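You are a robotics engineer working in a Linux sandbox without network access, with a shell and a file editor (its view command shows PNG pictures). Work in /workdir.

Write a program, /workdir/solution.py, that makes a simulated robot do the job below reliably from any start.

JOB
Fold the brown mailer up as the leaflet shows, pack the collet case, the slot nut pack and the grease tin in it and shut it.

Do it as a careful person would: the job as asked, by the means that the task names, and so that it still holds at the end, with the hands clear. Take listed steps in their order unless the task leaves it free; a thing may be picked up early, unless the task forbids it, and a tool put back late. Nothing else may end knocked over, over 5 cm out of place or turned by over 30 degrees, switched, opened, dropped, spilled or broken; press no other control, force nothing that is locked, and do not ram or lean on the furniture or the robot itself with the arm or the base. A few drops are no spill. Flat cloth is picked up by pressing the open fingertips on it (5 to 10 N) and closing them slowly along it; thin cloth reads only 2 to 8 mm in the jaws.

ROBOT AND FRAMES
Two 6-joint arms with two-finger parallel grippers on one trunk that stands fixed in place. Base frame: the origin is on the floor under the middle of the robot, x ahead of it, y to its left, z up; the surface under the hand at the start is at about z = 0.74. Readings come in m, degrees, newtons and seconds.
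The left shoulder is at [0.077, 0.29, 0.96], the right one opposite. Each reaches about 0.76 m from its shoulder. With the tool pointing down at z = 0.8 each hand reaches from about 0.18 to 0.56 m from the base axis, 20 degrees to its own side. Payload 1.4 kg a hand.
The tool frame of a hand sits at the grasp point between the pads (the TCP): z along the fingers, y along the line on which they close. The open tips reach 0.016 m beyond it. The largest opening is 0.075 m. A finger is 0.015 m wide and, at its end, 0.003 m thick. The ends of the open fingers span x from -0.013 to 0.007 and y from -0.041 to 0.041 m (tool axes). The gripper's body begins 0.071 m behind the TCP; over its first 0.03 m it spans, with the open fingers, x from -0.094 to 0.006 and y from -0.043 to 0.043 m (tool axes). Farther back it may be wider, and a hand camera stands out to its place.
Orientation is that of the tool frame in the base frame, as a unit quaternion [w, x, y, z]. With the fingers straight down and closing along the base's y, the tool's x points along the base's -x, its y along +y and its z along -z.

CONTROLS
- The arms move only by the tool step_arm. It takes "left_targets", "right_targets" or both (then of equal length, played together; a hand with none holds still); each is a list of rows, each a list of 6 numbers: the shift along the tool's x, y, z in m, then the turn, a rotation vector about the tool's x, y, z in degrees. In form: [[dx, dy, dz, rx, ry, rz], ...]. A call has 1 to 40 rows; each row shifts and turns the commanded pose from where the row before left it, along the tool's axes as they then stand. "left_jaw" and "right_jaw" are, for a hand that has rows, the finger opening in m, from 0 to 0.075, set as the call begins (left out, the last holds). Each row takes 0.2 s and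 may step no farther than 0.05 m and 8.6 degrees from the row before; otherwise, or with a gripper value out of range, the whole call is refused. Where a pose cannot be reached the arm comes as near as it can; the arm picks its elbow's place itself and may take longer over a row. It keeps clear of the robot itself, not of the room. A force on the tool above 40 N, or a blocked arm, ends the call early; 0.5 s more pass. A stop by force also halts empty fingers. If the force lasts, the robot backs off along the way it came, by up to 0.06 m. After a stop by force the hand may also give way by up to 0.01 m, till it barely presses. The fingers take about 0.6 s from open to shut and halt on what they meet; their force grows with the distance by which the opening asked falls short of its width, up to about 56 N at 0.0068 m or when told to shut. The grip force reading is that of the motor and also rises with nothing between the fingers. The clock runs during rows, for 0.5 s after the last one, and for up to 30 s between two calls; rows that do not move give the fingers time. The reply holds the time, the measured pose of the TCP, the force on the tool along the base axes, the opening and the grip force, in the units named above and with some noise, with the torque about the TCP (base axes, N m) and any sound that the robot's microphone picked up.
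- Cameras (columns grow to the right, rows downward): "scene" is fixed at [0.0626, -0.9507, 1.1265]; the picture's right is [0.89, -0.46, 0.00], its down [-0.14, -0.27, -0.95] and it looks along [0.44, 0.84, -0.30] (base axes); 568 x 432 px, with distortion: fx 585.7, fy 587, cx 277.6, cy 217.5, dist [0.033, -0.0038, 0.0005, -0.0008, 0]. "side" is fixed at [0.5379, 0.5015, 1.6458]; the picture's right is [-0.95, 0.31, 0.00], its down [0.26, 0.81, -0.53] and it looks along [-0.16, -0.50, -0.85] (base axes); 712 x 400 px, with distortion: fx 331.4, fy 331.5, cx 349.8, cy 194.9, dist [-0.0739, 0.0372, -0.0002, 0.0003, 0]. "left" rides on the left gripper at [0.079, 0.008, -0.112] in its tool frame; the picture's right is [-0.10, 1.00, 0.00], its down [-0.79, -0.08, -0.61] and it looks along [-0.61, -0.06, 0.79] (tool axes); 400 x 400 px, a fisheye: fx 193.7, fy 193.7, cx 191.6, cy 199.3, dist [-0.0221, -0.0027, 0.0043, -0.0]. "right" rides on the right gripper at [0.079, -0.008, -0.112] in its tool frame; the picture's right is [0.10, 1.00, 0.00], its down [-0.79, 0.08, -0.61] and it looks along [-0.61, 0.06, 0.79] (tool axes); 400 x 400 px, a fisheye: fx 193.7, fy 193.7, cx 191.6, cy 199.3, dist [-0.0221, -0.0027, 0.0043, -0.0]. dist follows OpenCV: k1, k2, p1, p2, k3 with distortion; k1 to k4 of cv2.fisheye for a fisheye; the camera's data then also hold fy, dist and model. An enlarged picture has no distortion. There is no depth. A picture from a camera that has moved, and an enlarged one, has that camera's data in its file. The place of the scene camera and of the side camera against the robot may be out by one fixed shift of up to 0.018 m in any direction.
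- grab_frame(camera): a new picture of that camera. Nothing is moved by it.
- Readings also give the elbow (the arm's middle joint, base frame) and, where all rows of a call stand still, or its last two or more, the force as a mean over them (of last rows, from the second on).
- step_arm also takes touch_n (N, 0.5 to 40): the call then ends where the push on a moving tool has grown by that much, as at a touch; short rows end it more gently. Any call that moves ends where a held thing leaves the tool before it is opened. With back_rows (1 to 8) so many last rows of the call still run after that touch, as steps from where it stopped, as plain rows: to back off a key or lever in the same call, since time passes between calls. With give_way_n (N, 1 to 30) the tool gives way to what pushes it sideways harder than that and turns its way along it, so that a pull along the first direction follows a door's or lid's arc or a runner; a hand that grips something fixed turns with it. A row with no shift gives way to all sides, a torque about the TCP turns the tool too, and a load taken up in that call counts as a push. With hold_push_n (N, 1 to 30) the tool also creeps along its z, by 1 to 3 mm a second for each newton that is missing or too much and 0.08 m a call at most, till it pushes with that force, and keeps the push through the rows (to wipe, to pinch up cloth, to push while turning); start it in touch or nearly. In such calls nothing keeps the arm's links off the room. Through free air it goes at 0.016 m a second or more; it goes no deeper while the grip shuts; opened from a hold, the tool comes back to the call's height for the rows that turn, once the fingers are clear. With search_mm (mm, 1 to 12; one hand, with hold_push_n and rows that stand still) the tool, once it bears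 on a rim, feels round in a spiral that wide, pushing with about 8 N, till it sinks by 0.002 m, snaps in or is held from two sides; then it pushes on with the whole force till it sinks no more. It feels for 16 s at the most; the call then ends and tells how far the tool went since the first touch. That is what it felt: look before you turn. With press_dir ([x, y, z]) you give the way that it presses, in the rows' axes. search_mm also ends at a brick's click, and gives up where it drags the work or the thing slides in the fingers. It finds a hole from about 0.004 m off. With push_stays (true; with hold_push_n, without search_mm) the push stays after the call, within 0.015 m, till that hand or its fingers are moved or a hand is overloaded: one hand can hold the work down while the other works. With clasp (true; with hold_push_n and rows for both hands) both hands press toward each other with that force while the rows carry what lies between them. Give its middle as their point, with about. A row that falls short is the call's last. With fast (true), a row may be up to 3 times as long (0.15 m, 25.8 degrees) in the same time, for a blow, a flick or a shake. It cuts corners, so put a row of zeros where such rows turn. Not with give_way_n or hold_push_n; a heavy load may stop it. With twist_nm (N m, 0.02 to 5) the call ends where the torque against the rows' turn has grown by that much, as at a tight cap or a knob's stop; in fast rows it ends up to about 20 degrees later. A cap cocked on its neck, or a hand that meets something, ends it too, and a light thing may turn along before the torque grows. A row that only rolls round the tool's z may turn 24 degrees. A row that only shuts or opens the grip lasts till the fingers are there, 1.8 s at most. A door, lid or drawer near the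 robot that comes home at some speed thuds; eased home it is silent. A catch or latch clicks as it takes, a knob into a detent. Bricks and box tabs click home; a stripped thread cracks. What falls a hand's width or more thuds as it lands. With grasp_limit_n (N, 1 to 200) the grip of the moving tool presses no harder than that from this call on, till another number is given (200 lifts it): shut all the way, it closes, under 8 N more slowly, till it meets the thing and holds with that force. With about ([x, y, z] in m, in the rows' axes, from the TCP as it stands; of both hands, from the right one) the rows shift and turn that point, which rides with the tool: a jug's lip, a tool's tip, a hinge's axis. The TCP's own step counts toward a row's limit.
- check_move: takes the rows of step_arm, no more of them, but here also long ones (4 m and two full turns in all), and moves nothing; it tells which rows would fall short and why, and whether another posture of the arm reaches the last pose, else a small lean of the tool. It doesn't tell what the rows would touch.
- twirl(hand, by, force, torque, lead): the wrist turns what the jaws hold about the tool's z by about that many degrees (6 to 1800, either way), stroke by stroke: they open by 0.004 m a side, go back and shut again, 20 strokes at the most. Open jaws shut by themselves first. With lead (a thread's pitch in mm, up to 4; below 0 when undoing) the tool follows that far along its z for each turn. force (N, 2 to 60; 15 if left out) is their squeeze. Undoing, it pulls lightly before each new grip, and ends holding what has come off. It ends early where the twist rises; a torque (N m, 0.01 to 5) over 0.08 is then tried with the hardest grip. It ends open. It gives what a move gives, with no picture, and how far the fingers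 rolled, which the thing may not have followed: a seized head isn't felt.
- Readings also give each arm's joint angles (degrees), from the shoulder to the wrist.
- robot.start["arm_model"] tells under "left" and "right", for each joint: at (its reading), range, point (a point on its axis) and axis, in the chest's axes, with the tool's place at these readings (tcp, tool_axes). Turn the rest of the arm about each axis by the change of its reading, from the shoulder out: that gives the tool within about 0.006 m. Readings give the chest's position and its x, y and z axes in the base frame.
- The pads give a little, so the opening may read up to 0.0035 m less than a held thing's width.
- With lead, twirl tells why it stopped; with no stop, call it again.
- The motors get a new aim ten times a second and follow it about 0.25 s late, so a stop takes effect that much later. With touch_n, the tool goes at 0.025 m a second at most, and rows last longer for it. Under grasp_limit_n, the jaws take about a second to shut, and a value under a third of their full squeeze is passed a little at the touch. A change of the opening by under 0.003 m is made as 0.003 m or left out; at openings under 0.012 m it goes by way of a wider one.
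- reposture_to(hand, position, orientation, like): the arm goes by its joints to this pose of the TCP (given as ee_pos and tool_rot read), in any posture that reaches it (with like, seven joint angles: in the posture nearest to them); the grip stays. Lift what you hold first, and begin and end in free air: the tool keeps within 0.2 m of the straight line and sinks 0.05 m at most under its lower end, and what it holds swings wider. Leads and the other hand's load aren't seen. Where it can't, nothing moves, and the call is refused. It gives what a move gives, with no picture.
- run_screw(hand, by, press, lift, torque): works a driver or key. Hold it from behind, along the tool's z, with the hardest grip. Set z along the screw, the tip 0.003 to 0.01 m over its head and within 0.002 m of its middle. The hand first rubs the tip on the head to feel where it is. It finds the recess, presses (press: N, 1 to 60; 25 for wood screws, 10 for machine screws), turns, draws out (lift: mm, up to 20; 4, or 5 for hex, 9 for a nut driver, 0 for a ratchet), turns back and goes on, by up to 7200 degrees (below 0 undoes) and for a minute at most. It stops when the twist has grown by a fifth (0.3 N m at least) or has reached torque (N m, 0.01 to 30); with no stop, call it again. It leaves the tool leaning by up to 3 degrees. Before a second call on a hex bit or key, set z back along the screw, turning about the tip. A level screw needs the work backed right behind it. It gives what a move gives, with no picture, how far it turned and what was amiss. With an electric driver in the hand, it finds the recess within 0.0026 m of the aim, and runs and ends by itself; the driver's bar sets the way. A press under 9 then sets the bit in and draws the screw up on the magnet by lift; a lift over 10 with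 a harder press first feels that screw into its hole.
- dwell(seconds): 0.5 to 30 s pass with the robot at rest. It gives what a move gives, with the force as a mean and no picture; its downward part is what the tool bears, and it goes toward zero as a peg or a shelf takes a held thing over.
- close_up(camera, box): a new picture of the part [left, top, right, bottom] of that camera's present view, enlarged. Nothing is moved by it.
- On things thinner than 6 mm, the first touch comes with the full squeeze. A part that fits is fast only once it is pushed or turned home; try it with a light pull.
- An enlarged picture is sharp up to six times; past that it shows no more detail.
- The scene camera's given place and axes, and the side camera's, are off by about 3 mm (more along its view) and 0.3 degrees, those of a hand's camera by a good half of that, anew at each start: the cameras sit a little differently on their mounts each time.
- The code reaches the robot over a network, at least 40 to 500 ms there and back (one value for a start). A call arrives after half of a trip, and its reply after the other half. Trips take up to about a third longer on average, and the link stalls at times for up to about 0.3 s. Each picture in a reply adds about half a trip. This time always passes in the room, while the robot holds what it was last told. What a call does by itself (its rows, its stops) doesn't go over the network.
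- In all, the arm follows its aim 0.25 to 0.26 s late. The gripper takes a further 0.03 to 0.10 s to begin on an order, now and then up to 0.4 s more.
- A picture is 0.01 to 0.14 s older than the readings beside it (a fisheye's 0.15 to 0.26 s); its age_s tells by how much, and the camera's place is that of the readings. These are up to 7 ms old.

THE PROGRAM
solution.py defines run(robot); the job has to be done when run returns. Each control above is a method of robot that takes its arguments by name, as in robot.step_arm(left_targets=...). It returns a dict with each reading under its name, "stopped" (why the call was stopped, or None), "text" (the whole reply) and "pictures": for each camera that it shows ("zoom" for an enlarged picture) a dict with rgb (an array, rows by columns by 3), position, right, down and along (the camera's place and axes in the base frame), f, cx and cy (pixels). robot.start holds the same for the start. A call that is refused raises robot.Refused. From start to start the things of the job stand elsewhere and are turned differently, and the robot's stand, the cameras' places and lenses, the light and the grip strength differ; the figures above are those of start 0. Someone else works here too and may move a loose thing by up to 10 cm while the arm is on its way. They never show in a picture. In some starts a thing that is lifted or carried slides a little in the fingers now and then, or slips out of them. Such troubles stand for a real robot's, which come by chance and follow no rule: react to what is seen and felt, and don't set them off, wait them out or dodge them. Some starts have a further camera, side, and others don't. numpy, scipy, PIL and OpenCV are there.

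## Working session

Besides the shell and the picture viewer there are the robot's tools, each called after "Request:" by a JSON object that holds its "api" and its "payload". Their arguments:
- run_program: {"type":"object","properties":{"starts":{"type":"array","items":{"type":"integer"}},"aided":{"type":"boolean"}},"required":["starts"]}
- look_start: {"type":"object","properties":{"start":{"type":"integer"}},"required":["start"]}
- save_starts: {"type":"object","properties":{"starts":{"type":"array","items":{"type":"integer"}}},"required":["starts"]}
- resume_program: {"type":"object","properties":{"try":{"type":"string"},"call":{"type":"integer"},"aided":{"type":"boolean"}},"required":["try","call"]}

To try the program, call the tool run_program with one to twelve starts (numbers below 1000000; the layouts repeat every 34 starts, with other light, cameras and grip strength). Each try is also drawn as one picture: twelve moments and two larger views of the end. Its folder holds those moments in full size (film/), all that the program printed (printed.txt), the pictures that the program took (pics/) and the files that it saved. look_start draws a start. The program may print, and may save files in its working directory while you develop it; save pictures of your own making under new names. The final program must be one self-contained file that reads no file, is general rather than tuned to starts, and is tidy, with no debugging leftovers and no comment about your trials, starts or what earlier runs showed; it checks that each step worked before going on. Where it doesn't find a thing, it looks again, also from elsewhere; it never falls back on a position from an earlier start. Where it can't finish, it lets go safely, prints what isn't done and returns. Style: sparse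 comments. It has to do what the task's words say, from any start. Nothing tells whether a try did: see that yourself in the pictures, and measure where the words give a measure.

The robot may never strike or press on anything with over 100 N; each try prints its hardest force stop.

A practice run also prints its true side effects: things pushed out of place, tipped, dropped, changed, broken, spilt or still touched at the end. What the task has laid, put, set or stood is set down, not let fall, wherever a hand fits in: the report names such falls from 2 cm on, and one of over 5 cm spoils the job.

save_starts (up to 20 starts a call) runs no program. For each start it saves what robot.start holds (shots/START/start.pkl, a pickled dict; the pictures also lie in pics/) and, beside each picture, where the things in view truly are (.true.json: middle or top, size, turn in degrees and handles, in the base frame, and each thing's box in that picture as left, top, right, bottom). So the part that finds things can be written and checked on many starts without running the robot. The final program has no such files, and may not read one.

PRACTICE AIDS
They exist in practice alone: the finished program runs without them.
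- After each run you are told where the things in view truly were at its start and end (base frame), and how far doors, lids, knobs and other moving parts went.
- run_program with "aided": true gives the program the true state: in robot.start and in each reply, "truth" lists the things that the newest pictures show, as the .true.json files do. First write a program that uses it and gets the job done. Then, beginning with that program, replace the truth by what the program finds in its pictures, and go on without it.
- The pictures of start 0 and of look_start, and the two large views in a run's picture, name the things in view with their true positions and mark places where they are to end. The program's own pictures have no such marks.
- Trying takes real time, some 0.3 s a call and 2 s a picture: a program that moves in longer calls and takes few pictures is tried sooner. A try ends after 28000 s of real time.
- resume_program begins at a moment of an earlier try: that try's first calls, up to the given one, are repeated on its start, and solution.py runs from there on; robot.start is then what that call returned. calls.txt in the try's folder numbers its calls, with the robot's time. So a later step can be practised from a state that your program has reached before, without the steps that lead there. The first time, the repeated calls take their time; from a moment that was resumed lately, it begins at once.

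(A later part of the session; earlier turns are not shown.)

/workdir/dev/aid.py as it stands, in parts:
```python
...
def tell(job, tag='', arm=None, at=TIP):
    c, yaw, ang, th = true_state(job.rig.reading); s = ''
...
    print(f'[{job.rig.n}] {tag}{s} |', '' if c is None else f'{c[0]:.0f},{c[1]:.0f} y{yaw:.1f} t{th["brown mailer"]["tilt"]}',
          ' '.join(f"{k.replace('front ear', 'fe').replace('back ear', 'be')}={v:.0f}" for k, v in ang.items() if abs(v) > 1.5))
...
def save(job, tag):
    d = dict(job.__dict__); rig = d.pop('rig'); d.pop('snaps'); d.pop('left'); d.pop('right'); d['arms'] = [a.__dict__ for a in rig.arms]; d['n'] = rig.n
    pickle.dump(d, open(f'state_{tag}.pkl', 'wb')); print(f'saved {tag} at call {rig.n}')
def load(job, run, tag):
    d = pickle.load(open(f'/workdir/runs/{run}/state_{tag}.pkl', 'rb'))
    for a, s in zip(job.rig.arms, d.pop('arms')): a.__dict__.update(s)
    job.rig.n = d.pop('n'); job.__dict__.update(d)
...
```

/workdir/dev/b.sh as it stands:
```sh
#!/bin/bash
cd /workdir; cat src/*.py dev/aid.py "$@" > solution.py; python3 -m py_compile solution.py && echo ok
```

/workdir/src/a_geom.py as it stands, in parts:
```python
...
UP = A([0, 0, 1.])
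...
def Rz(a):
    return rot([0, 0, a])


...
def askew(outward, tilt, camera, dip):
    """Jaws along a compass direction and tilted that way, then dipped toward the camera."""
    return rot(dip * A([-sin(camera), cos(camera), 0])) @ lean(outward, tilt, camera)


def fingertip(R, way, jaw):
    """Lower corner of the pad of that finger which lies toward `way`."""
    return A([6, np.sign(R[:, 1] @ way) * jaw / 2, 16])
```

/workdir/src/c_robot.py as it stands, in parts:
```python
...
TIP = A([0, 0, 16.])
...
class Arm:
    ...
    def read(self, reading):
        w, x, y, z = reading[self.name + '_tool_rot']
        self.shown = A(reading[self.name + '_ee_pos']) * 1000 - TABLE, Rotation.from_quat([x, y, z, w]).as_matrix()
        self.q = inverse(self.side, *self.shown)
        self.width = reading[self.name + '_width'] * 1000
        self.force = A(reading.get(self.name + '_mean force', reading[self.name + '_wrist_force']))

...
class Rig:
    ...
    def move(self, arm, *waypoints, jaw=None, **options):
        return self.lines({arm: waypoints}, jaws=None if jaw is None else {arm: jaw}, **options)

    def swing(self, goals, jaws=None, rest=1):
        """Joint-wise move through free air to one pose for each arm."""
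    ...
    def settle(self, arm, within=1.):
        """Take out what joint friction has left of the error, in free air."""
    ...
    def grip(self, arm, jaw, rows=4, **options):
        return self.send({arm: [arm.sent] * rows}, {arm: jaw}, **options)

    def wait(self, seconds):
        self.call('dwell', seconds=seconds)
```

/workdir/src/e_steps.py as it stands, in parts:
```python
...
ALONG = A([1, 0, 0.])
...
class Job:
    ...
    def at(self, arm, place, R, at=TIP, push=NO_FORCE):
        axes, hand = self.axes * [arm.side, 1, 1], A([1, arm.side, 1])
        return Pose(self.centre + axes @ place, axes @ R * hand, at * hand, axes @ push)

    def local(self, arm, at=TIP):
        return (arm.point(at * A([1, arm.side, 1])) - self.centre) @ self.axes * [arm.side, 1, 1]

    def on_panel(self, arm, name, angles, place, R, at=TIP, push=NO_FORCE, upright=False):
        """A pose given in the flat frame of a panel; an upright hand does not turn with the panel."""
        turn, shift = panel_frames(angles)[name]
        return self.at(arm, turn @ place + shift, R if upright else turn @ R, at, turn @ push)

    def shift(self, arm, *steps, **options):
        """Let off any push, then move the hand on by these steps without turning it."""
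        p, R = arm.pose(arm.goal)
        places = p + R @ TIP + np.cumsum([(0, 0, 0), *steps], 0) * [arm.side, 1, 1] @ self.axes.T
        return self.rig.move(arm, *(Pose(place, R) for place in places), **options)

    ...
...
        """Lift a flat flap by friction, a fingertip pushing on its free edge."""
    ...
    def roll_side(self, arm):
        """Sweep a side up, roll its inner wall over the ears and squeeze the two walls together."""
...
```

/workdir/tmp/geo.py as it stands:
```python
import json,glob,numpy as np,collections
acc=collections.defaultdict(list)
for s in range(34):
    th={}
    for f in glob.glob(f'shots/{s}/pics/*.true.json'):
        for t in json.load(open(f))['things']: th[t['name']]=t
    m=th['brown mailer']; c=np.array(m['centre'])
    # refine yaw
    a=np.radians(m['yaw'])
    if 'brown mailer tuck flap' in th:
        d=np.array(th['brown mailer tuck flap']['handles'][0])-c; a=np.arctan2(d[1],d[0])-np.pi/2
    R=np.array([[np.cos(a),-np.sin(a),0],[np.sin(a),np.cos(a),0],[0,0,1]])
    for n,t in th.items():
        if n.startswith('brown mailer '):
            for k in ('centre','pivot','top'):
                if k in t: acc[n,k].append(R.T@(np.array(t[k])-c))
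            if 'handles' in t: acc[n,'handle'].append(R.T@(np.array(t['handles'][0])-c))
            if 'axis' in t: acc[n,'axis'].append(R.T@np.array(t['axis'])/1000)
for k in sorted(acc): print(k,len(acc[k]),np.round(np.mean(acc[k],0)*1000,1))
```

```bash
cd /workdir; cat src/e_steps.py dev/aid.py dev/x1.py
```

```text
# ---------------------------------------------------------------- folding
# Poses are written for the left hand in the mailer's frame and mirrored for the right.
CORNER = A([6, 0, 16.])
ALONG = A([1, 0, 0.])
END = {LEFT: 'L', RIGHT: 'R'}


class Job:
    def __init__(self, robot):
        self.rig = Rig(robot)
        self.left, self.right = self.rig.arms
        self.centre, self.axes, self.angles = np.zeros(3), np.eye(3), {}

    def other(self, arm):
        return self.right if arm is self.left else self.left

    def at(self, arm, place, R, at=TIP, push=NO_FORCE):
        axes, hand = self.axes * [arm.side, 1, 1], A([1, arm.side, 1])
        return Pose(self.centre + axes @ place, axes @ R * hand, at * hand, axes @ push)

    def local(self, arm, at=TIP):
        return (arm.point(at * A([1, arm.side, 1])) - self.centre) @ self.axes * [arm.side, 1, 1]

    def on_panel(self, arm, name, angles, place, R, at=TIP, push=NO_FORCE, upright=False):
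        """A pose given in the flat frame of a panel; an upright hand does not turn with the panel."""
        turn, shift = panel_frames(angles)[name]
        return self.at(arm, turn @ place + shift, R if upright else turn @ R, at, turn @ push)

    def shift(self, arm, *steps, **options):
        """Let off any push, then move the hand on by these steps without turning it."""
        p, R = arm.pose(arm.goal)
        places = p + R @ TIP + np.cumsum([(0, 0, 0), *steps], 0) * [arm.side, 1, 1] @ self.axes.T
        return self.rig.move(arm, *(Pose(place, R) for place in places), **options)

    def hold(self, arm, u, v, R, force=14, over=45):
        """Press the card to the table with shut fingertips."""
        def pose(height, push=0):
            return self.at(arm, (u, v, height), R, CORNER, -push * UP)

        self.rig.swing({arm: pose(over)}, {arm: 0})
        self.rig.move(arm, pose(14), rest=0)
        self.rig.move(arm, pose(3), pose(3, 3), pose(3, force), speed=25)

    def unhold(self, arm, by=45):
        self.shift(arm, UP * by, rest=0)

    def prise(self, arm, edge, length, R, angle, moment=110, press=6, jaw=75, give=12):
        """Lift a flat flap by friction, a fingertip pushing on its free edge."""
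        edge, at = A([*edge, 0.]), fingertip(R, -ALONG, jaw)
        crease = edge + ALONG * length

        def flat(gap, height=0, inward=0, down=0):
            return self.at(arm, edge - ALONG * gap + UP * height, R, at, ALONG * inward - UP * down)

        def arc(a, radius=length, press=0., turn=0.):
            out, up = UP * sin(a) - ALONG * cos(a), UP * cos(a) + ALONG * sin(a)
            return self.at(arm, crease + out * radius, R, at, turn * up - press * out)

        self.rig.swing({arm: flat(12, 35)}, {arm: jaw})
        self.rig.move(arm, flat(12, 10), rest=0)
        self.rig.move(arm, flat(12), flat(11, 0, 0, 3.5), flat(0, 0, 2, 3.5), flat(0, 0, press + 1, 3), speed=25)
        self.rig.move(arm, *(arc(a, length, press, moment / length * min(1, a / give)) for a in np.arange(8, angle + 1, 8)), speed=40, rest=1)
        off = self.local(arm, at) - crease
        now = np.degrees(np.arctan2(off[2], -off[0]))
        tell(self, f'prised {now:.0f} r{np.hypot(off[0], off[2]):.0f}', arm, at)
        self.rig.move(arm, arc(now - 3), arc(now - 10, length + 16), speed=40)
        tell(self, f'let go', arm, at)

    def fork(self, panel, angles, spot, skew, push=0, down=0, shift=(0, 0, 0)):
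        """The left jaws on both faces of a flap, the fingers turned by `skew` in its plane."""
        pose = self.on_panel(self.left, panel, angles, (*spot, 0), aim((cos(skew), sin(skew), 0), A([0, -1, 0])), TIP, UP * push)
        pose.place += self.axes @ shift
        pose.push -= UP * down
        return pose

    def wing_fork(self, back, lid, wing, *how, **more):
        return self.fork('wingL', {'back': back, 'lid': lid, 'wingL': wing}, (-102, 160), *how, **more)

    def ear_fork(self, front, ear, *how, **more):
        return self.fork('front earL', {'front': front, 'front earL': ear}, (-108, -79), *how, **more)

    def pinch(self, fork):
        """Slip one finger under a prised flap and shut the other on it."""
        rig, arm = self.rig, self.left
        self.shift(arm, (-20, 0, 20))
        rig.swing({arm: fork((-40, 0, 30))}, {arm: 24})
        rig.move(arm, fork((-40, 0, 3)), speed=40)
        rig.settle(arm)
        rig.move(arm, fork((0, 0, 1)), speed=40)
        rig.grip(arm, 0)
        tell(self, 'shut', arm)

    def raise_front(self):
        rig, L, R = self.rig, self.left, self.right
        rig.swing({L: self.at(L, (-170, -60, 150), lean(-90, 20, -90)), R: self.at(R, (-100, 20, 150), lean(180, 35, 180))})
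        self.hold(R, -30, 15, lean(185, 38, 185), 16)
        self.prise(L, (-140, -75), 50, askew(180, 11, -90, 3), 31, 55, 4.5)
        self.pinch(lambda shift: self.ear_fork(0, 35, 18, shift=shift))
        rig.move(L, *(self.ear_fork(*p) for p in ((40, 34, 28), (70, 26, 44), (100, 6, 56), (120, 0, 58), (143, -3, 58, 0, 2))), speed=50)
        tell(self, 'over', L)
        rig.wait(8)
        rig.move(L, self.ear_fork(110, 0, 58), self.ear_fork(86, 0, 58), speed=50)
        rig.grip(L, 30)
        self.shift(L, (-35, 0, 55))
        self.unhold(R)
        tell(self, 'out', L)

    def raise_back(self):
        rig, L, R = self.rig, self.left, self.right
        rig.swing({L: self.at(L, (-170, 100, 150), lean(-90, 20, -90)), R: self.at(R, (-100, 100, 150), lean(225, 40, -90))})
        self.hold(R, -10, 160, lean(225, 28, -90), 13)
        self.prise(L, (-125.8, 168), 44, askew(180, 13, -90, 22), 31)
        self.pinch(lambda shift: self.wing_fork(0, 0, 33, 10, shift=shift))
        self.unhold(R, 80)
        self.hold(R, -50, 0, lean(180, 45, 180), 14, 70)
        rig.move(L, *(self.wing_fork(*p) for p in ((25, 3, 25, 0, 2), (60, 4, 15, -15, 2), (84, 4, 5, -23, 1.5), (84, 4, 5, -23, 1, 3.5))), speed=50)
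        tell(self, 'up', L)
        self.shift(R, (0, 0, 30), (-170, -20, 30), rest=0)
        tell(self, 'free', L)
        rig.move(L, *(self.wing_fork(*p) for p in ((100, 4, 0, -27, 1, 4), (115, 2, -3, -27, 0, 4), (128, 3, -5, -27, 0, 4),
                                                   (141, 4, -5, -27, 0, 5))), speed=50)
        tell(self, 'over', L)
        rig.wait(8)
        rig.move(L, *(self.wing_fork(*p) for p in ((120, 0, -5, -27, 0, 2), (100, 0, -3, -27, 0, 1), (88, -2, 0, -27))), speed=50)
        rig.grip(L, 30)
        self.shift(L, (-60, -10, 25))
        tell(self, 'out', L)

    def hold_base(self, arm):
        self.hold(arm, -24, 3, lean(188, 44, 183), 11, 85)

    def fold_ear(self, arm, wall):
        """Push an ear round to its stop with the fingertips, so that it comes to rest near square."""
        s, name = (1 if wall == 'back' else -1), wall + ' earL'

        def pose(a, push=0., beyond=0, lift=0):
            late = np.clip((a - 30) / 50, 0, 1)
            turn, shift = panel_frames({wall: 82 + 8 * late, name: a})[name]
            if s > 0:
                R, at, radius = lean(230 - 10 * late, 50 + 5 * late, 302 + 8 * late), TIP + (1 - late) * A([7, 0, -16]), 49 - 13 * late
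            else:
                R, at, radius = lean(185, 45, 190), TIP, 36
            place = turn @ (-90 - radius - beyond, s * (75 - 6 * late), -2 - 3 * late) + shift + UP * lift
            return self.at(arm, place, R, at, turn @ (.8 * push * (1 - late) * (s > 0), 0, push))

        gap = -3 if s > 0 else -20
        self.rig.swing({arm: pose(gap, 0, 30, 60)}, {arm: 0})
        self.rig.move(arm, pose(gap, 0, 30), pose(gap, 0, 8), speed=60)
        tell(self, 'behind', arm)
        for step in ((0, .5), (30, 1), (60, 1.5), (90, 1.5), (115, 1.5), (142, 1.5)):
            self.rig.move(arm, pose(*step), speed=50)
            tell(self, f'{step}', arm)
        self.rig.wait(8)
        self.rig.move(arm, pose(130), pose(100), pose(70), pose(60, 0, 40, 20), pose(60, 0, 50, 70), speed=60)
        tell(self, 'out', arm)

    def erect(self):
        """Folding the ears has leant both walls outward: nudge them upright again."""
        L, R = self.rig.arms
        hook, poke = lean(195, 66, 195), lean(180, 25, 180)

        def stage(u, v, front, height=40):
            return (self.at(L, (u, v, 114), hook, fingertip(hook, A([0, 1, 0]), 75) * [0, 1, 1]),
                    self.at(R, (-55, front, height), poke, fingertip(poke, A([0, -1, 0]), 50) * [0, 1, 1]))

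        self.rig.swing(dict(zip((L, R), stage(-165, 118, -82, 90))), {L: 75, R: 50})
        for stages in ([(-108, 118, -82), (-108, 50, -55)], [(-108, 75, -70), (-108, 100, -82), (-165, 100, -82, 90)]):
            self.rig.lines(dict(zip((L, R), zip(*(stage(*s) for s in stages)))), speed=60)
            tell(self, 'erect', L)

    def roll_side(self, arm):
        """Sweep a side up, roll its inner wall over the ears and squeeze the two walls together."""
        def pose(outer, inner, tilt, dip, jaw, push=0., reach=33, lift=0, finger=ALONG):
            R = askew(180, tilt, -90, dip)
            return self.on_panel(arm, 'innerL', {'outerL': outer, 'topL': inner / 2, 'innerL': inner / 2},
                                 (-153.1 - reach, 0, lift - 3), R, fingertip(R, finger, jaw) * [0, 1, 1], UP * push, True)

        def scoop(outer, reach, lift=0, push=0):
            return pose(outer, outer / 5, 52, 8, 32, push, reach, lift, -ALONG)

        self.prise(arm, (-204.2, 0), 54, Rz(6) @ askew(180, 11, -90, 8), 56, 125, 7, 52, 24)
        self.shift(arm, (-20, 0, 5))
        self.rig.swing({arm: scoop(0, 72, 35)}, {arm: 32})
        self.rig.move(arm, scoop(0, 68, 14), scoop(0, 64, 4), speed=25)
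        self.rig.settle(arm)
        self.rig.move(arm, scoop(0, 44, 4), scoop(3, 37), speed=30)
        tell(self, 'under', arm, scoop(0, 0).at * [1, arm.side, 1])
        if self.local(arm, scoop(0, 0).at * [1, arm.side, 1])[0] < -199: return
        self.rig.move(arm, scoop(20, 35, 0, 1), scoop(40, 35, 0, 1), scoop(60, 35, 0, 1), speed=50)
        tell(self, 'scooped', arm, scoop(0, 0).at * [1, arm.side, 1])
        self.rig.move(arm, scoop(40, 35), scoop(20, 37), scoop(10, 70), speed=60)
        self.rig.move(arm, pose(8, 0, 54, 14, 0, 0, 70), pose(8, 0, 54, 14, 0), jaw=0, speed=50)
        self.rig.move(arm, pose(25, 10, 54, 18, 0, .5), pose(45, 16, 48, 25, 0, 1), speed=50)
        for step in ((70, 24, 35, 30, 12, 1, 28), (88, 30, 22, 32, 24, 1.5, 24), (85, 60, 15, 35, 36, 4, 20), (70, 92, 12, 36, 46, 5, 20), (62, 118, 12, 36, 46, 5.5, 20),
                     (75, 112, 5, 36, 46, 4, 22), (90, 110, 0, 36, 46, 3.5, 26), (90, 130, 0, 36, 46, 3, 32), (90, 145, 0, 36, 40, 3, 36)):
            self.rig.move(arm, pose(*step), jaw=step[4], speed=50)
            tell(self, f'{step}', arm)
        R = askew(180, 0, -90, 36)
        save(self, 'p')
        self.rig.move(arm, self.at(arm, (-90, 0, 26), R, TIP, -2 * UP), jaw=0, speed=30, rest=8, grasp_limit_n=8)
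        tell(self, 'shut', arm)
        self.rig.move(arm, self.at(arm, (-90, 0, 18), R, TIP, -6 * UP), speed=30, rest=4)
        tell(self, 'down', arm)
        self.rig.grip(arm, 0, grasp_limit_n=200)
        tell(self, 'hard', arm)
        self.rig.grip(arm, 0, grasp_limit_n=5)
        tell(self, 'soft', arm)
        snap(self, 'side', (-80, 0, 40), 110)
        self.rig.grip(arm, 30)
        self.shift(arm, (0, -20, 70))
        tell(self, 'out', arm)

    def drag(self, spots, path, dip=3, lift=0, down=.8):
        """Clasp the card between two finger pads at spots (u, v) of its edge, and slide it along a path of (x, y, yaw)."""
        across = unit([*np.subtract(spots[1], spots[0]), 0])
        way = np.degrees(np.arctan2(across[1], across[0]))

        def hands(centre, axes, gap, height, down=0., squeeze=0., drift=(NO_FORCE, NO_FORCE)):
            poses = {}
            for arm, spot, pull in zip(self.rig.arms, spots, drift):
                R, inward = askew(way + 90 + 90 * arm.side, 7, way - 90, dip), arm.side * across
                poses[arm] = Pose(centre + axes @ (A([*spot, height]) - inward * gap), axes @ R, fingertip(R, -inward, 75),
                                  axes @ inward * squeeze + pull - down * UP)
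            return poses

        def through(*stages, **options):
            return self.rig.lines({arm: [stage[arm] for stage in stages] for arm in self.rig.arms}, **options)

        here = self.centre, self.axes
        self.rig.swing(hands(*here, 9, 40), {arm: 75 for arm in self.rig.arms})
        through(hands(*here, 9, 10), rest=0)
        through(hands(*here, 9, 0), hands(*here, 9, 0, 3), speed=25)
        through(hands(*here, 0, 0, 3, 2), hands(*here, 0, 0, 2, 6), speed=25)
        stages = [hands(*here, 0, lift, down, 6)]
        for x, y, yaw in path:
            there = A([x, y, 0.]), Rz(yaw)
            steps = [there[0] - here[0] + (there[1] - here[1]) @ [*spot, 0] for spot in spots]
            here = there
            stages.append(hands(*here, 0, lift, down, 6, [(.7 + max(down, 0)) * step / (np.linalg.norm(step) + 2) for step in steps]))
        through(*stages, speed=60, rest=2)
        self.centre, self.axes = here
        through(hands(*here, 0, 2, 0, 1), hands(*here, 10, 4), hands(*here, 14, 45), speed=50)


# ---------------------------------------------------------------- practice aids
import pickle, json, time
np.set_printoptions(precision=1, suppress=True, linewidth=200)
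SHORT = {'front wall': 'front', 'back wall': 'back', 'lid': 'lid', 'tuck flap': 'tuck'}
for _w, _e in (('left', 'L'), ('right', 'R')):
    SHORT.update({f'{_w} front ear': 'front ear' + _e, f'{_w} back ear': 'back ear' + _e, f'{_w} lid wing': 'wing' + _e,
                  f'{_w} outer wall': 'outer' + _e, f'{_w} wall top': 'top' + _e, f'{_w} inner wall': 'inner' + _e})
def true_state(reading):
    th = {t['name']: t for t in reading.get('truth', [])}; m = th.get('brown mailer')
    ang = {SHORT[n[13:]]: t['now'] for n, t in th.items() if 'now' in t and n[13:] in SHORT}
    if m is None: return None, None, ang, th
    c = A(m['centre']) * 1000 - TABLE; yaw = m['yaw']; fr = panel_frames(ang); num = 0
    for n, t in th.items():
        k = SHORT.get(n[13:])
        if k and 'pivot' in t and k[:3] in ('out', 'top') and (k[0] == 'o' or 'outer' + k[-1] in ang):
            R, s = fr[k]; l = R @ [*PANELS[k][1], 0] + s; d = A(t['pivot']) * 1000 - TABLE - c
            num += complex(d[0], d[1]) * complex(l[0], l[1]).conjugate()
    if abs(num) > 1e4: yaw = yaw + np.clip(wrap(np.degrees(np.angle(num)) - yaw), -.5, .5)
    B = Rz(yaw); loc = lambda n, k: (A(th['brown mailer ' + n][k]) * 1000 - TABLE - A([c[0], c[1], 0])) @ B
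    for w, sg in (('back', 1), ('front', -1)):
        for e in ('left', 'right'):
            if w not in ang and f'brown mailer {e} {w} ear' in th:
                a = A(th[f'brown mailer {e} {w} ear']['axis']) @ B * (1 if e == 'left' else -1); ang[w] = np.degrees(np.arctan2(a[2] * sg, a[1]))
    for e in ('left', 'right'):
        if f'brown mailer {e} lid wing' in th:
            a = A(th[f'brown mailer {e} lid wing']['axis']) @ B * (1 if e == 'left' else -1); tot = np.degrees(np.arctan2(a[2], a[1]))
            if 'back' in ang and 'lid' not in ang: ang['lid'] = wrap(tot - ang['back'])
            if 'lid' in ang and 'back' not in ang: ang['back'] = wrap(tot - ang['lid'])
    return c, yaw, dict(sorted(ang.items(), key=lambda i: NAMES.index(i[0]))), th
def tell(job, tag='', arm=None, at=TIP):
    c, yaw, ang, th = true_state(job.rig.reading); s = ''
    if arm is not None: s = f' at {job.local(arm, A(at, float)).round().astype(int)} F {(-arm.force @ job.axes * [arm.side, 1, 1]).round().astype(int)} w{arm.width:.1f}'
    print(f'[{job.rig.n}] {tag}{s} |', '' if c is None else f'{c[0]:.0f},{c[1]:.0f} y{yaw:.1f} t{th["brown mailer"]["tilt"]}',
          ' '.join(f"{k.replace('front ear', 'fe').replace('back ear', 'be')}={v:.0f}" for k, v in ang.items() if abs(v) > 1.5))
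def see(job):
    c, yaw, ang, th = true_state(job.rig.reading)
    if c is not None: job.centre, job.axes = A([c[0], c[1], 0]), Rz(yaw)
    job.angles.update(ang)
_call = Rig.call
def _counted(self, control, **k):
    r = _call(self, control, **k); self.n += 1
    if r.get('stopped'): print(f'  [{self.n}] stopped:', r['stopped'][:110])
    odd = [l for l in r.get('text', '').split('\n') if l.strip() and not l.startswith(('t:', 'left_', 'right_', 'chest', 'left joints allow', 'right joints allow', 'truth', 'stops so far'))]
    if odd and control not in ('close_up', 'grab_frame') and not r.get('stopped'): print(f'  [{self.n}] text:', ' / '.join(odd).replace('out of reach, approached as far as the arm can', 'short')[:200])
    self.bad += bool(r.get('stopped') or 'out of reach' in r.get('text', ''))
    if self.bad > 2: raise SystemExit
    return r
Rig.call = _counted; Rig.n = 0; Rig.bad = 0
def snap(job, cam='scene', P=(0, 30, 50), half=170, name=None):
    c = job.cams.get(cam) or job.rig.call('grab_frame', camera=cam)['pictures'][cam]; job.cams[cam] = c
    d = (job.centre + job.axes @ A(P, float) + TABLE) / 1000 - c['position']; z = d @ c['along']
    x = d @ c['right'] / z * c['f'] + c['cx']; y = d @ c['down'] / z * c['f'] + c['cy']; r = half / 1000 / z * c['f']; H, W = c['rgb'].shape[:2]
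    im = job.rig.call('close_up', camera=cam, box=[int(max(0, x - r)), int(max(0, y - r * .75)), int(min(W, x + r)), int(min(H, y + r * .75))])['pictures']['zoom']['rgb']
    job.snaps.append(cv2.putText(cv2.resize(im, (480, 360), interpolation=cv2.INTER_AREA), f'{job.rig.n} {name or ""}', (4, 16), 0, .55, (255, 255, 0), 1))
    S = job.snaps + [job.snaps[0] * 0] * (-len(job.snaps) % 3)
    cv2.imwrite('snaps.png', np.vstack([np.hstack(S[i:i + 3]) for i in range(0, len(S), 3)])[..., ::-1])
def save(job, tag):
    d = dict(job.__dict__); rig = d.pop('rig'); d.pop('snaps'); d.pop('left'); d.pop('right'); d['arms'] = [a.__dict__ for a in rig.arms]; d['n'] = rig.n
    pickle.dump(d, open(f'state_{tag}.pkl', 'wb')); print(f'saved {tag} at call {rig.n}')
def load(job, run, tag):
    d = pickle.load(open(f'/workdir/runs/{run}/state_{tag}.pkl', 'rb'))
    for a, s in zip(job.rig.arms, d.pop('arms')): a.__dict__.update(s)
    job.rig.n = d.pop('n'); job.__dict__.update(d)
def begin(robot, run=None, tag=None):
    job = Job(robot); job.snaps = []; job.cams = {k: v for k, v in robot.start.get('pictures', {}).items() if k in ('scene', 'side')}
    if run: load(job, run, tag)
    return job
def run(robot):
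    job = begin(robot, '043_start9', 'h'); rig = job.rig; L, R = rig.arms
    job.roll_side(L); see(job); snap(job, 'side', (-80, 0, 40), 110)
    save(job, 'e')
```

```bash
cd /workdir; cat dev/geo.py; cat runs/043_start9/printed.txt | tail -40; echo; cat runs/044_start9/printed.txt | tail -30
```

```text
# offline clearance checks
exec(open('/workdir/src/a_geom.py').read()); exec(open('/workdir/src/b_model.py').read())
np.set_printoptions(precision=1, suppress=True, linewidth=200)
def _box(lo, hi, s):
    g = np.stack(np.meshgrid(*[np.linspace(a, b, max(2, int((b - a) / s) + 1)) for a, b in zip(lo, hi)], indexing='ij'), -1).reshape(-1, 3)
    return g[((abs(g - lo) < 1e-6) | (abs(g - hi) < 1e-6)).any(1)]
def _finger():
    P = []
    for h in list(np.arange(0, 30, 2.5)) + list(np.arange(30, 77, 4)):
        x0 = np.interp(h, [0, 40, 52, 56, 66, 67, 76], [-5, -47, -75, -96, -96, -45, -45]); th = np.interp(h, [0, 25, 62], [3, 8, 22])
        for x in np.linspace(x0, 7, int((7 - x0) / 6) + 2):
            P += [(x, 0, 16 - h), (x, th, 16 - h)]
        P += [(x0, th / 2, 16 - h), (7, th / 2, 16 - h)]
    return A(P)
FING = _finger()
BODY = np.r_[_box((-94, -43, -84), (6, 43, -60), 9), _box((-94, -16, -106), (-74, 16, -84), 10),
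             [(-44 + 30 * cos(a), 30 * sin(a), z) for a in range(0, 360, 30) for z in range(-200, -84, 14)]]
CAM = np.r_[_box((66, -13, -137), (96, 13, -107), 10), [(x, 0, -125) for x in range(-10, 70, 8)]]
def hand(side, p, R, jaw):
    f = FING + [0, jaw / 2, 0]; q = inverse(side, p, R); _, _, pts, ax = forward(side, q)
    d = dict(fp=f, fm=f * [1, -1, 1], body=BODY, cam=CAM + [0, 8 * side, 0]); d = {k: p + v @ R.T for k, v in d.items()}
    d['tip'] = np.r_[d['fp'][FING[:, 2] > 8], d['fm'][FING[:, 2] > 8]]
    d['fp'] = d['fp'][FING[:, 2] <= 8]; d['fm'] = d['fm'][FING[:, 2] <= 8]
    l = unit(pts[4] - pts[3]); o = np.cross(l, ax[3])
    mot = [pts[4] + ax[4] * s + 30 * (l * cos(a) + ax[3] * sin(a)) for a in range(0, 360, 45) for s in (-100, -65, -30)] if 0 else []
    ring = lambda c, e1, e2, r: [c + r * (e1 * cos(a) + e2 * sin(a)) for a in range(0, 360, 45)]
    for s in (35, 65, 100): mot += ring(pts[4] + side * ax[4] * s, l, ax[3], 30)
    for s in (-35, 0, 35): mot += ring(pts[3] + ax[3] * s, l, o, 33)
    e = unit(pts[3] - pts[2])
    for s in np.linspace(0, 1, 8): mot += ring(pts[2] + (pts[3] - pts[2]) * s, ax[3], np.cross(e, ax[3]), 30)
    d['arm'] = A(mot)
    return d
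def pdist(P, name, fr):
    R, t = fr[name]; L = (P - t) @ R; poly = A(PANELS[name][3], float); e = np.roll(poly, -1, 0) - poly
    d = L[:, None, :2] - poly; s = np.clip((d * e).sum(-1) / (e * e).sum(-1), 0, 1)
    dd = np.linalg.norm(d - s[..., None] * e, axis=-1).min(1); ins = ((e[:, 0] * d[..., 1] - e[:, 1] * d[..., 0]) >= 0).all(1)
    return np.hypot(np.where(ins, 0, dd), L[:, 2]) - 1.5
class World:
    def __init__(s, x=380, y=40, yaw=-90): s.c = A([x, y, 0.]); s.B = Rz(yaw)
    def pose(s, P, R, t): return s.c + s.B @ (A(P, float) - R @ t), s.B @ R
    def parts(s, side, P, R, t, jaw): return {k: (v - s.c) @ s.B for k, v in hand(side, *s.pose(P, R, t), jaw).items()}
    def check(s, side, P, R, t, jaw, ang, skip=(), other=None):
        out = [(leeway(side, *s.pose(P, R, t)), 'joint')]; fr = panel_frames(ang); H = s.parts(side, P, R, t, jaw)
        for k, v in H.items():
            if k != 'tip' and (k, 'table') not in skip: out.append((v[:, 2].min(), k + '-table'))
            for n in NAMES:
                if (k, n) in skip or (k == 'tip' and 'tip' in skip) or (k[0] == 'f' and ('f', n) in skip): continue
                out.append((pdist(v, n, fr).min(), k + '-' + n))
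            w = v @ s.B.T + s.c
            if k != 'arm': out.append((np.hypot(np.maximum(w[:, 0] - 150, 0), np.maximum(abs(w[:, 2] - 130) - 35, 0)).min(), k + '-plate'))
        if other is not None:
            from scipy.spatial import cKDTree
            T = cKDTree(np.vstack(list(other.values())))
            for k, v in H.items(): out.append((T.query(v)[0].min(), k + '-other'))
        return sorted(out)
def fmt(o, n=4): return ', '.join(f'{k} {d:.0f}' for d, k in o[:n])
def draw(views, states, size=330):
    rows = []
    for ang, hands in states:
        fr = panel_frames(ang); ims = []
        for az, el in views:
            d = -A([cos(el) * cos(az), cos(el) * sin(az), sin(el)]); r = unit(np.cross(d, UP)); dn = np.cross(d, r); M = A([r, dn, d]); k = size / 520
            im = np.full((size, size, 3), 255, 'u1'); it = []; px = lambda P: (((P - [0, 20, 70]) @ M.T)[:, :2] * k + size / 2).round().astype('i4')
            for n in NAMES:
                P = np.c_[A(PANELS[n][3], float), np.zeros(len(PANELS[n][3]))] @ fr[n][0].T + fr[n][1]
                sh = .75 + .25 * abs(fr[n][0][:, 2] @ unit([.3, -.5, .8])); cv2.fillPoly(im, [px(P)], (int(140 * sh), int(195 * sh), int(235 * sh)))
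            for n in NAMES:
                P = np.c_[A(PANELS[n][3], float), np.zeros(len(PANELS[n][3]))] @ fr[n][0].T + fr[n][1]; cv2.polylines(im, [px(P)], True, (20, 60, 110), 1, cv2.LINE_AA)
            for H, col in zip(hands, ((200, 0, 0), (0, 120, 0))):
                for kk, v in H.items():
                    for p in px(v):
                        if 0 <= p[0] < size and 0 <= p[1] < size: cv2.circle(im, tuple(int(a) for a in p), 1 if kk in ('cam', 'arm') else 0, (0, 0, 255) if kk == 'cam' else col, -1)
            ims.append(im)
        rows.append(np.hstack(ims))
    cv2.imwrite('/workdir/tmp/a.png', np.vstack(rows))
def search(side, items, x0, free=(0, 1, 2), xs=(350, 430), cap=15, n=250, seed=0, y=40):
    """items: list of (P, at, jaw, ang, skip, other); one orientation for all"""
    rng = np.random.default_rng(seed)
    def score(x):
        R = lean(*x); o = []
        for P, at, jaw, ang, skip, oth in items:
            for k, xc in enumerate(xs):
                w = World(xc, y)
                if k == 0: o += w.check(side, P, R, at, jaw, ang, skip, oth)[:3]
                else: o.append((leeway(side, *w.pose(P, R, at)), 'joint'))
        o.sort(); return -np.log(sum(np.exp(-min(d, 60) / 3) for d, _ in o)) * 3, o
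    x = A(x0, float); best, bo = score(x)
    for i in range(n):
        t = x.copy(); t[list(free)] += rng.normal(size=len(free)) * rng.choice([3, 10, 30]); t[1] = abs(t[1]); s, o = score(t)
        if s > best: x, best, bo = t, s, o
    return x.round(), fmt(bo, 5)
TIP = A([0, 0, 16.])
def soft(o, T=3): return -np.log(sum(np.exp(-min(d, 60) / T) for d, _ in o)) * T
def climb(score, x0, scale, n=200, seed=0):
    rng = np.random.default_rng(seed); x = A(x0, float); best, bo = score(x)
    for i in range(n):
        t = x + rng.normal(size=len(x)) * A(scale) * rng.choice([.3, 1, 2]) * (rng.random(len(x)) < .6); s, o = score(t)
        if s > best: x, best, bo = t, s, o
    return x.round(), fmt(sorted(bo), 7)
CORNER = A([6, 0, 16.])
def compl(side, p, R, at):
    q = inverse(side, p, R); p, R, pts, ax = forward(side, q); J = np.cross(ax, p + R @ at - pts)
    return (J / (A([80, 80, 80, 10, 10, 10.]) * 1000)[:, None]).T @ J
def reach(H):
    V = np.vstack(list(H.values())); V = V[abs(V[:, 0]) > 190]
    return (V[:, 1] - .73 * V[:, 2]).max() if len(V) else -999
def chk(P, R, at, jaw, ang, skip=('tip',), xc=385, y=60, other=None, n=4):
    """left-hand notation; reports joints for both arms and the reach toward the leaflet for the right"""
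    M = A([-1, 1, 1]); P = A(P, float); Pm, Rm, am = P * M, (R.T * M).T * [1, -1, 1], at * [1, -1, 1]; w = World(xc, y)
    o = [c for c in w.check(1, P, R, at, jaw, ang, skip, other) if c[1] != 'joint']
    j = [round(min(leeway(1, *World(x, y).pose(P, R, at)), leeway(-1, *World(x, y).pose(Pm, Rm, am)))) for x in (335, 385, 430)]
    return f'{fmt(o, n)} | joints {j} reach {reach(w.parts(-1, Pm, Rm, am, jaw)):.0f}'
[121] erect at [-101   18  118] F [ 0 -1  0] w75.0 | 399,35 y-86.9 t0 front=86 back=90 feL=84 beL=79 wingL=3 feR=83 beR=79
[122] erect at [-157   62  114] F [-1  1  0] w75.0 | 399,35 y-86.9 t0 front=83 back=80 beL=79 wingL=2 feR=83 beR=79
saved h at call 125
[129] prised 50 r53 at [-184   -2   41] F [ 6  0 -3] w52.4 | 399,35 y-86.9 t0 front=83 back=80 feL=84 beL=79 wingL=2 topL=30 innerL=19 feR=83 beR=79
[130] let go at [-206   -1   46] F [-1 -1  0] w52.0 | 399,35 y-86.9 t0 front=83 back=80 feL=84 beL=79 wingL=2 topL=10 innerL=4 feR=83 beR=79
[137] under at [-191   -2    4] F [ 2 -2  2] w32.0 | 399,35 y-86.8 t0 front=82 back=80 feL=84 beL=79 topL=11 innerL=5 feR=83 beR=79
[138] scooped at [-136   -3   86] F [ 1 -1  1] w32.2 | 399,35 y-86.7 t0 front=82 back=80 feL=84 beL=79 wingL=2 outerL=51 topL=21 innerL=11 feR=83 beR=79
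[142] (70, 24, 35, 30, 12, 1) at [-120    0   89] F [ 1 -1  0] w11.9 | 399,35 y-86.8 t0 front=82 back=78 feL=84 beL=82 wingL=2 outerL=66 topL=20 innerL=11 feR=83 beR=79
[143] (90, 30, 22, 32, 24, 1.5) at [-90  -1  88] F [1 2 0] w23.9 | 399,35 y-86.7 t0 front=82 back=77 feL=89 beL=89 wingL=2 outerL=90 topL=20 innerL=10 feR=83 beR=79
[144] (90, 55, 12, 35, 36, 3, 26) at [-82  -1  78] F [ 1  2 -2] w35.9 | 399,35 y-86.7 t0 front=82 back=77 feL=90 beL=92 wingL=2 outerL=90 topL=38 innerL=18 feR=83 beR=79
[145] (90, 80, 5, 36, 44, 3.5, 24) at [-85  -2  65] F [ 0  0 -3] w43.9 | 399,35 y-86.8 t0 front=82 back=77 feL=88 beL=88 wingL=2 outerL=86 topL=67 innerL=18 feR=83 beR=79
[146] (90, 105, 0, 36, 46, 3.5, 26) at [-89  -3  56] F [ 0  1 -5] w47.0 | 399,35 y-86.6 t0 front=82 back=77 feL=88 beL=88 wingL=2 outerL=83 topL=70 innerL=35 feR=83 beR=79
[147] (90, 130, 0, 36, 46, 3, 32) at [-91  -4  38] F [-1 -1 -3] w47.0 | 399,35 y-86.8 t0 front=82 back=78 feL=89 beL=89 wingL=2 outerL=88 topL=64 innerL=74 feR=83 beR=79
[148] (90, 145, 0, 36, 40, 3, 36) at [-91  -2  30] F [ 0  0 -3] w40.1 | 399,35 y-86.7 t0 front=82 back=78 feL=89 beL=89 wingL=2 outerL=88 topL=62 innerL=87 feR=83 beR=79
[149] shut at [-91  -1  27] F [  2   8 -17] w8.2 | 399,35 y-86.7 t0 front=82 back=80 feL=90 beL=90 wingL=2 outerL=90 topL=60 innerL=120 feR=83 beR=79
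[150] shut at [-91  -1  27] F [  1   6 -15] w8.2 | 399,35 y-86.7 t0 front=82 back=81 feL=90 beL=90 wingL=2 outerL=90 topL=59 innerL=120 feR=83 beR=79
[153] out at [-91 -19  89] F [0 0 0] w30.1 | 399,35 y-86.7 t0 front=82 back=80 feL=84 beL=79 wingL=2 outerL=51 topL=37 innerL=69 feR=83 beR=79
saved e at call 154

[129] prised 50 r53 at [-184   -3   41] F [ 6  0 -2] w52.4 | 399,35 y-86.9 t0 front=83 back=80 feL=84 beL=79 wingL=2 topL=29 innerL=20 feR=83 beR=79
[130] let go at [-206    0   46] F [ 0 -1 -1] w52.0 | 399,35 y-86.9 t0 front=83 back=80 feL=84 beL=79 wingL=2 topL=10 innerL=5 feR=83 beR=79
[136] under at [-191   -2    4] F [2 0 1] w32.0 | 399,35 y-86.8 t0 front=82 back=80 feL=84 beL=79 topL=10 innerL=5 feR=83 beR=79
[137] scooped at [-136   -3   87] F [ 2 -1  1] w32.0 | 399,35 y-86.7 t0 front=82 back=80 feL=84 beL=79 wingL=2 outerL=51 topL=20 innerL=11 feR=83 beR=79
[141] (70, 24, 35, 30, 12, 1, 28) at [-119    0   86] F [ 1 -1  0] w12.0 | 399,35 y-86.8 t0 front=82 back=78 feL=84 beL=82 wingL=2 outerL=65 topL=22 innerL=12 feR=83 beR=79
[142] (88, 30, 22, 32, 24, 1.5, 24) at [-95   0  84] F [1 1 1] w23.9 | 399,35 y-86.8 t0 front=82 back=77 feL=89 beL=89 wingL=2 outerL=87 topL=21 innerL=12 feR=83 beR=79
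[143] (85, 60, 15, 35, 36, 4, 20) at [-91   0  75] F [ 1  0 -4] w35.9 | 399,35 y-86.7 t0 front=82 back=77 feL=90 beL=92 wingL=2 outerL=90 topL=31 innerL=17 feR=83 beR=79
[144] (70, 92, 12, 36, 46, 5, 20) at [-104    0   66] F [ 0  0 -6] w46.0 | 399,35 y-86.7 t0 front=82 back=77 feL=90 beL=92 wingL=2 outerL=90 topL=37 innerL=16 feR=83 beR=79
[145] (62, 118, 12, 36, 46, 5.5, 20) at [-109    2   60] F [-1  1 -9] w46.1 | 399,35 y-86.7 t0 front=82 back=77 feL=90 beL=92 wingL=2 outerL=90 topL=45 innerL=14 feR=83 beR=79
[146] (75, 112, 5, 36, 46, 4, 22) at [-106    0   60] F [ 1  2 -6] w45.8 | 399,35 y-86.7 t0 front=82 back=77 feL=90 beL=96 wingL=2 outerL=90 topL=62 innerL=15 feR=83 beR=79
[147] (90, 110, 0, 36, 46, 3.5, 26) at [-104   -2   61] F [  3   3 -11] w45.6 | 399,35 y-86.7 t0 front=82 back=78 feL=90 beL=98 wingL=2 outerL=91 topL=69 innerL=22 feR=83 beR=79
[148] (90, 130, 0, 36, 46, 3, 32) at [-104   -1   59] F [  5   9 -22] w45.4 | 399,35 y-86.7 t0 front=82 back=78 feL=91 beL=99 wingL=2 outerL=91 topL=73 innerL=28 feR=83 beR=79
[149] (90, 145, 0, 36, 40, 3, 36) at [-102   -2   54] F [  3  13 -27] w40.0 | 399,35 y-86.7 t0 front=82 back=80 feL=108 beL=103 wingL=2 outerL=93 topL=73 innerL=29 feR=83 beR=79
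saved p at call 149
[150] shut at [-88  11  36] F [ 0  0 -5] w13.3 | 399,35 y-86.7 t0 front=82 back=80 feL=89 beL=90 wingL=2 outerL=90 topL=68 innerL=101 feR=83 beR=79
[151] down at [-89  10  30] F [  1   1 -12] w9.4 | 399,35 y-86.7 t0 front=82 back=81 feL=90 beL=90 wingL=2 outerL=90 topL=69 innerL=110 feR=83 beR=79
[152] hard at [-90  11  30] F [  0   1 -13] w8.4 | 399,35 y-86.7 t0 front=82 back=82 feL=90 beL=90 wingL=2 outerL=90 topL=69 innerL=111 feR=83 beR=79
[153] soft at [-90  11  29] F [  0   1 -11] w9.2 | 399,35 y-86.7 t0 front=82 back=82 feL=90 beL=90 wingL=2 outerL=90 topL=69 innerL=111 feR=83 beR=79
[156] out at [-92 -21  89] F [ 0 -1  2] w30.2 | 399,35 y-86.7 t0 front=82 back=80 feL=84 beL=79 wingL=2 outerL=52 topL=39 innerL=64 feR=83 beR=79
saved e at call 157
```

View /workdir/start0/pics/000_scene.png

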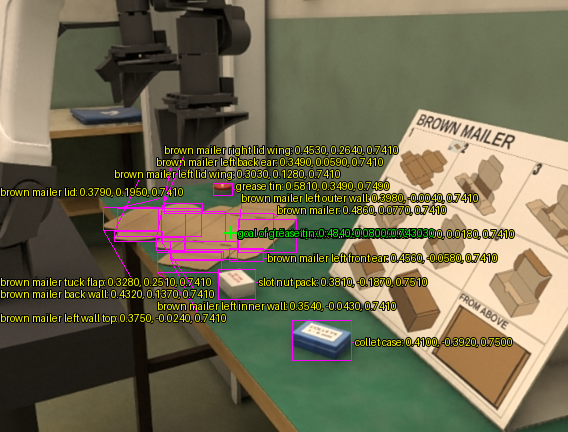

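```bash
cd /workdir; python3 - <<'E'
import re
s=open('src/e_steps.py').read()
i=s.index("    def roll_side"); j=s.index("    def drag")
new='''    def roll_side(self, arm):
        """Sweep a side up, roll its inner wall over the ears and squeeze the two walls together."""
        def pose(outer, top, inner, tilt, dip, jaw, push=0., reach=33, lift=0, finger=ALONG):
            R = askew(180, tilt, -90, dip)
            return self.on_panel(arm, 'innerL', {'outerL': outer, 'topL': top, 'innerL': inner},
                                 (-153.1 - reach, 0, lift - 3), R, fingertip(R, finger, jaw) * [0, 1, 1], UP * push, True)

        def scoop(outer, reach, lift=0, push=0):
            return pose(outer, outer / 10, outer / 10, 52, 8, 32, push, reach, lift, -ALONG)

        self.prise(arm, (-204.2, 0), 54, Rz(6) @ askew(180, 11, -90, 8), 56, 125, 7, 52, 24)
        self.shift(arm, (-20, 0, 5))
        self.rig.swing({arm: scoop(0, 72, 35)}, {arm: 32})
        self.rig.move(arm, scoop(0, 68, 14), scoop(0, 64, 4), speed=25)
        self.rig.settle(arm)
        self.rig.move(arm, scoop(0, 44, 4), scoop(3, 37), speed=30)
        tell(self, 'under', arm, scoop(0, 0).at * [1, arm.side, 1])
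        if self.local(arm, scoop(0, 0).at * [1, arm.side, 1])[0] < -199: return
        self.rig.move(arm, scoop(20, 35, 0, 1), scoop(40, 35, 0, 1), scoop(60, 35, 0, 1), speed=50)
        self.rig.move(arm, scoop(40, 35), scoop(20, 37), scoop(10, 70), speed=60)
        self.rig.move(arm, pose(8, 0, 0, 54, 14, 0, 0, 70), pose(8, 0, 0, 54, 14, 0), jaw=0, speed=50)
        self.rig.move(arm, pose(25, 5, 5, 54, 18, 0, .5), pose(45, 10, 6, 48, 25, 0, 1), speed=50)
        save(self, 'i')
        self.roll2(arm)

    def roll2(self, arm):
        def pose(outer, top, inner, tilt, dip, jaw, push=0., reach=33, lift=0, finger=ALONG):
            R = askew(180, tilt, -90, dip)
            return self.on_panel(arm, 'innerL', {'outerL': outer, 'topL': top, 'innerL': inner},
                                 (-153.1 - reach, 0, lift - 3), R, fingertip(R, finger, jaw) * [0, 1, 1], UP * push, True)

        for step in ((70, 16, 8, 35, 30, 12, 1, 33), (90, 20, 10, 22, 32, 24, 1.5, 33), (90, 38, 17, 12, 35, 36, 3, 28), (88, 66, 17, 8, 36, 46, 3.5, 26),
                     (74, 84, 15, 12, 36, 50, 3.5, 26), (58, 95, 12, 16, 36, 54, 3.5, 26), (40, 108, 8, 20, 36, 54, 4, 26), 0,
                     (58, 95, 10, 16, 36, 50, 3, 26), (76, 86, 12, 10, 36, 46, 3, 26), (91, 80, 12, 5, 36, 44, 3, 26),
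                     (91, 85, 30, 0, 36, 46, 3.5, 28), (91, 85, 50, 0, 36, 46, 3, 32), (90, 85, 62, 0, 36, 40, 3, 36)):
            if step == 0:
                self.rig.wait(5)
                continue
            self.rig.move(arm, pose(*step), jaw=step[5], speed=50)
            tell(self, f'{step}', arm, pose(*step).at * [1, arm.side, 1])
        R = askew(180, 0, -90, 36)
        save(self, 'p')
        self.rig.move(arm, self.at(arm, (-90, 0, 26), R, TIP, -2 * UP), jaw=9, speed=30, rest=8)
        tell(self, 'shut', arm)
        self.rig.move(arm, self.at(arm, (-90, 0, 18), R, TIP, -6 * UP), speed=30, rest=4)
        tell(self, 'down', arm)
        self.rig.grip(arm, 30)
        self.shift(arm, (0, -20, 70))
        tell(self, 'out', arm)

'''
open('src/e_steps.py','w').write(s[:i]+new+s[j:])
E
dev/b.sh dev/x1.py; python3 - <<'E'
import json
t=json.load(open('/workdir/shots/9/pics/000_scene.true.json'))
print(type(t))
L=t if isinstance(t,list) else t.get('things',t)
for x in L:
    if 'top' in x['name'] or 'inner' in x['name'] or x['name']=='brown mailer': print(x)
E
```

```text
ok
<class 'dict'>
{'name': 'brown mailer', 'centre': [0.358, 0.008, 0.741], 'size': [0.186, 0.108, 0.003], 'yaw': -91.0, 'tilt': 0, 'foot_top_z': [0.74, 0.743], 'box': [144, 205, 214, 258]}
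{'name': 'brown mailer right inner wall', 'centre': [0.354, -0.171, 0.741], 'handles': [[0.353, -0.189, 0.741]], 'moves': 'turns', 'axis': [-1.0, 0.02, 0.0], 'pivot': [0.354, -0.145, 0.741], 'now': 0.0, 'shut_open': [90.0, 0.0], 'box': [162, 263, 225, 291]}
{'name': 'brown mailer right wall top', 'centre': [0.354, -0.142, 0.741], 'moves': 'turns', 'axis': [-1.0, 0.02, 0.0], 'pivot': [0.355, -0.138, 0.741], 'now': 0.0, 'shut_open': [90.0, 0.0], 'box': [162, 262, 220, 274]}
{'name': 'brown mailer left wall top', 'centre': [0.361, 0.158, 0.741], 'moves': 'turns', 'axis': [1.0, -0.02, 0.0], 'pivot': [0.361, 0.154, 0.741], 'now': 0.0, 'shut_open': [90.0, 0.0], 'box': [142, 195, 188, 202]}
{'name': 'brown mailer left inner wall', 'centre': [0.362, 0.187, 0.741], 'handles': [[0.362, 0.205, 0.741]], 'moves': 'turns', 'axis': [1.0, -0.02, 0.0], 'pivot': [0.361, 0.161, 0.741], 'now': 0.0, 'shut_open': [90.0, 0.0], 'box': [140, 186, 188, 201]}
```

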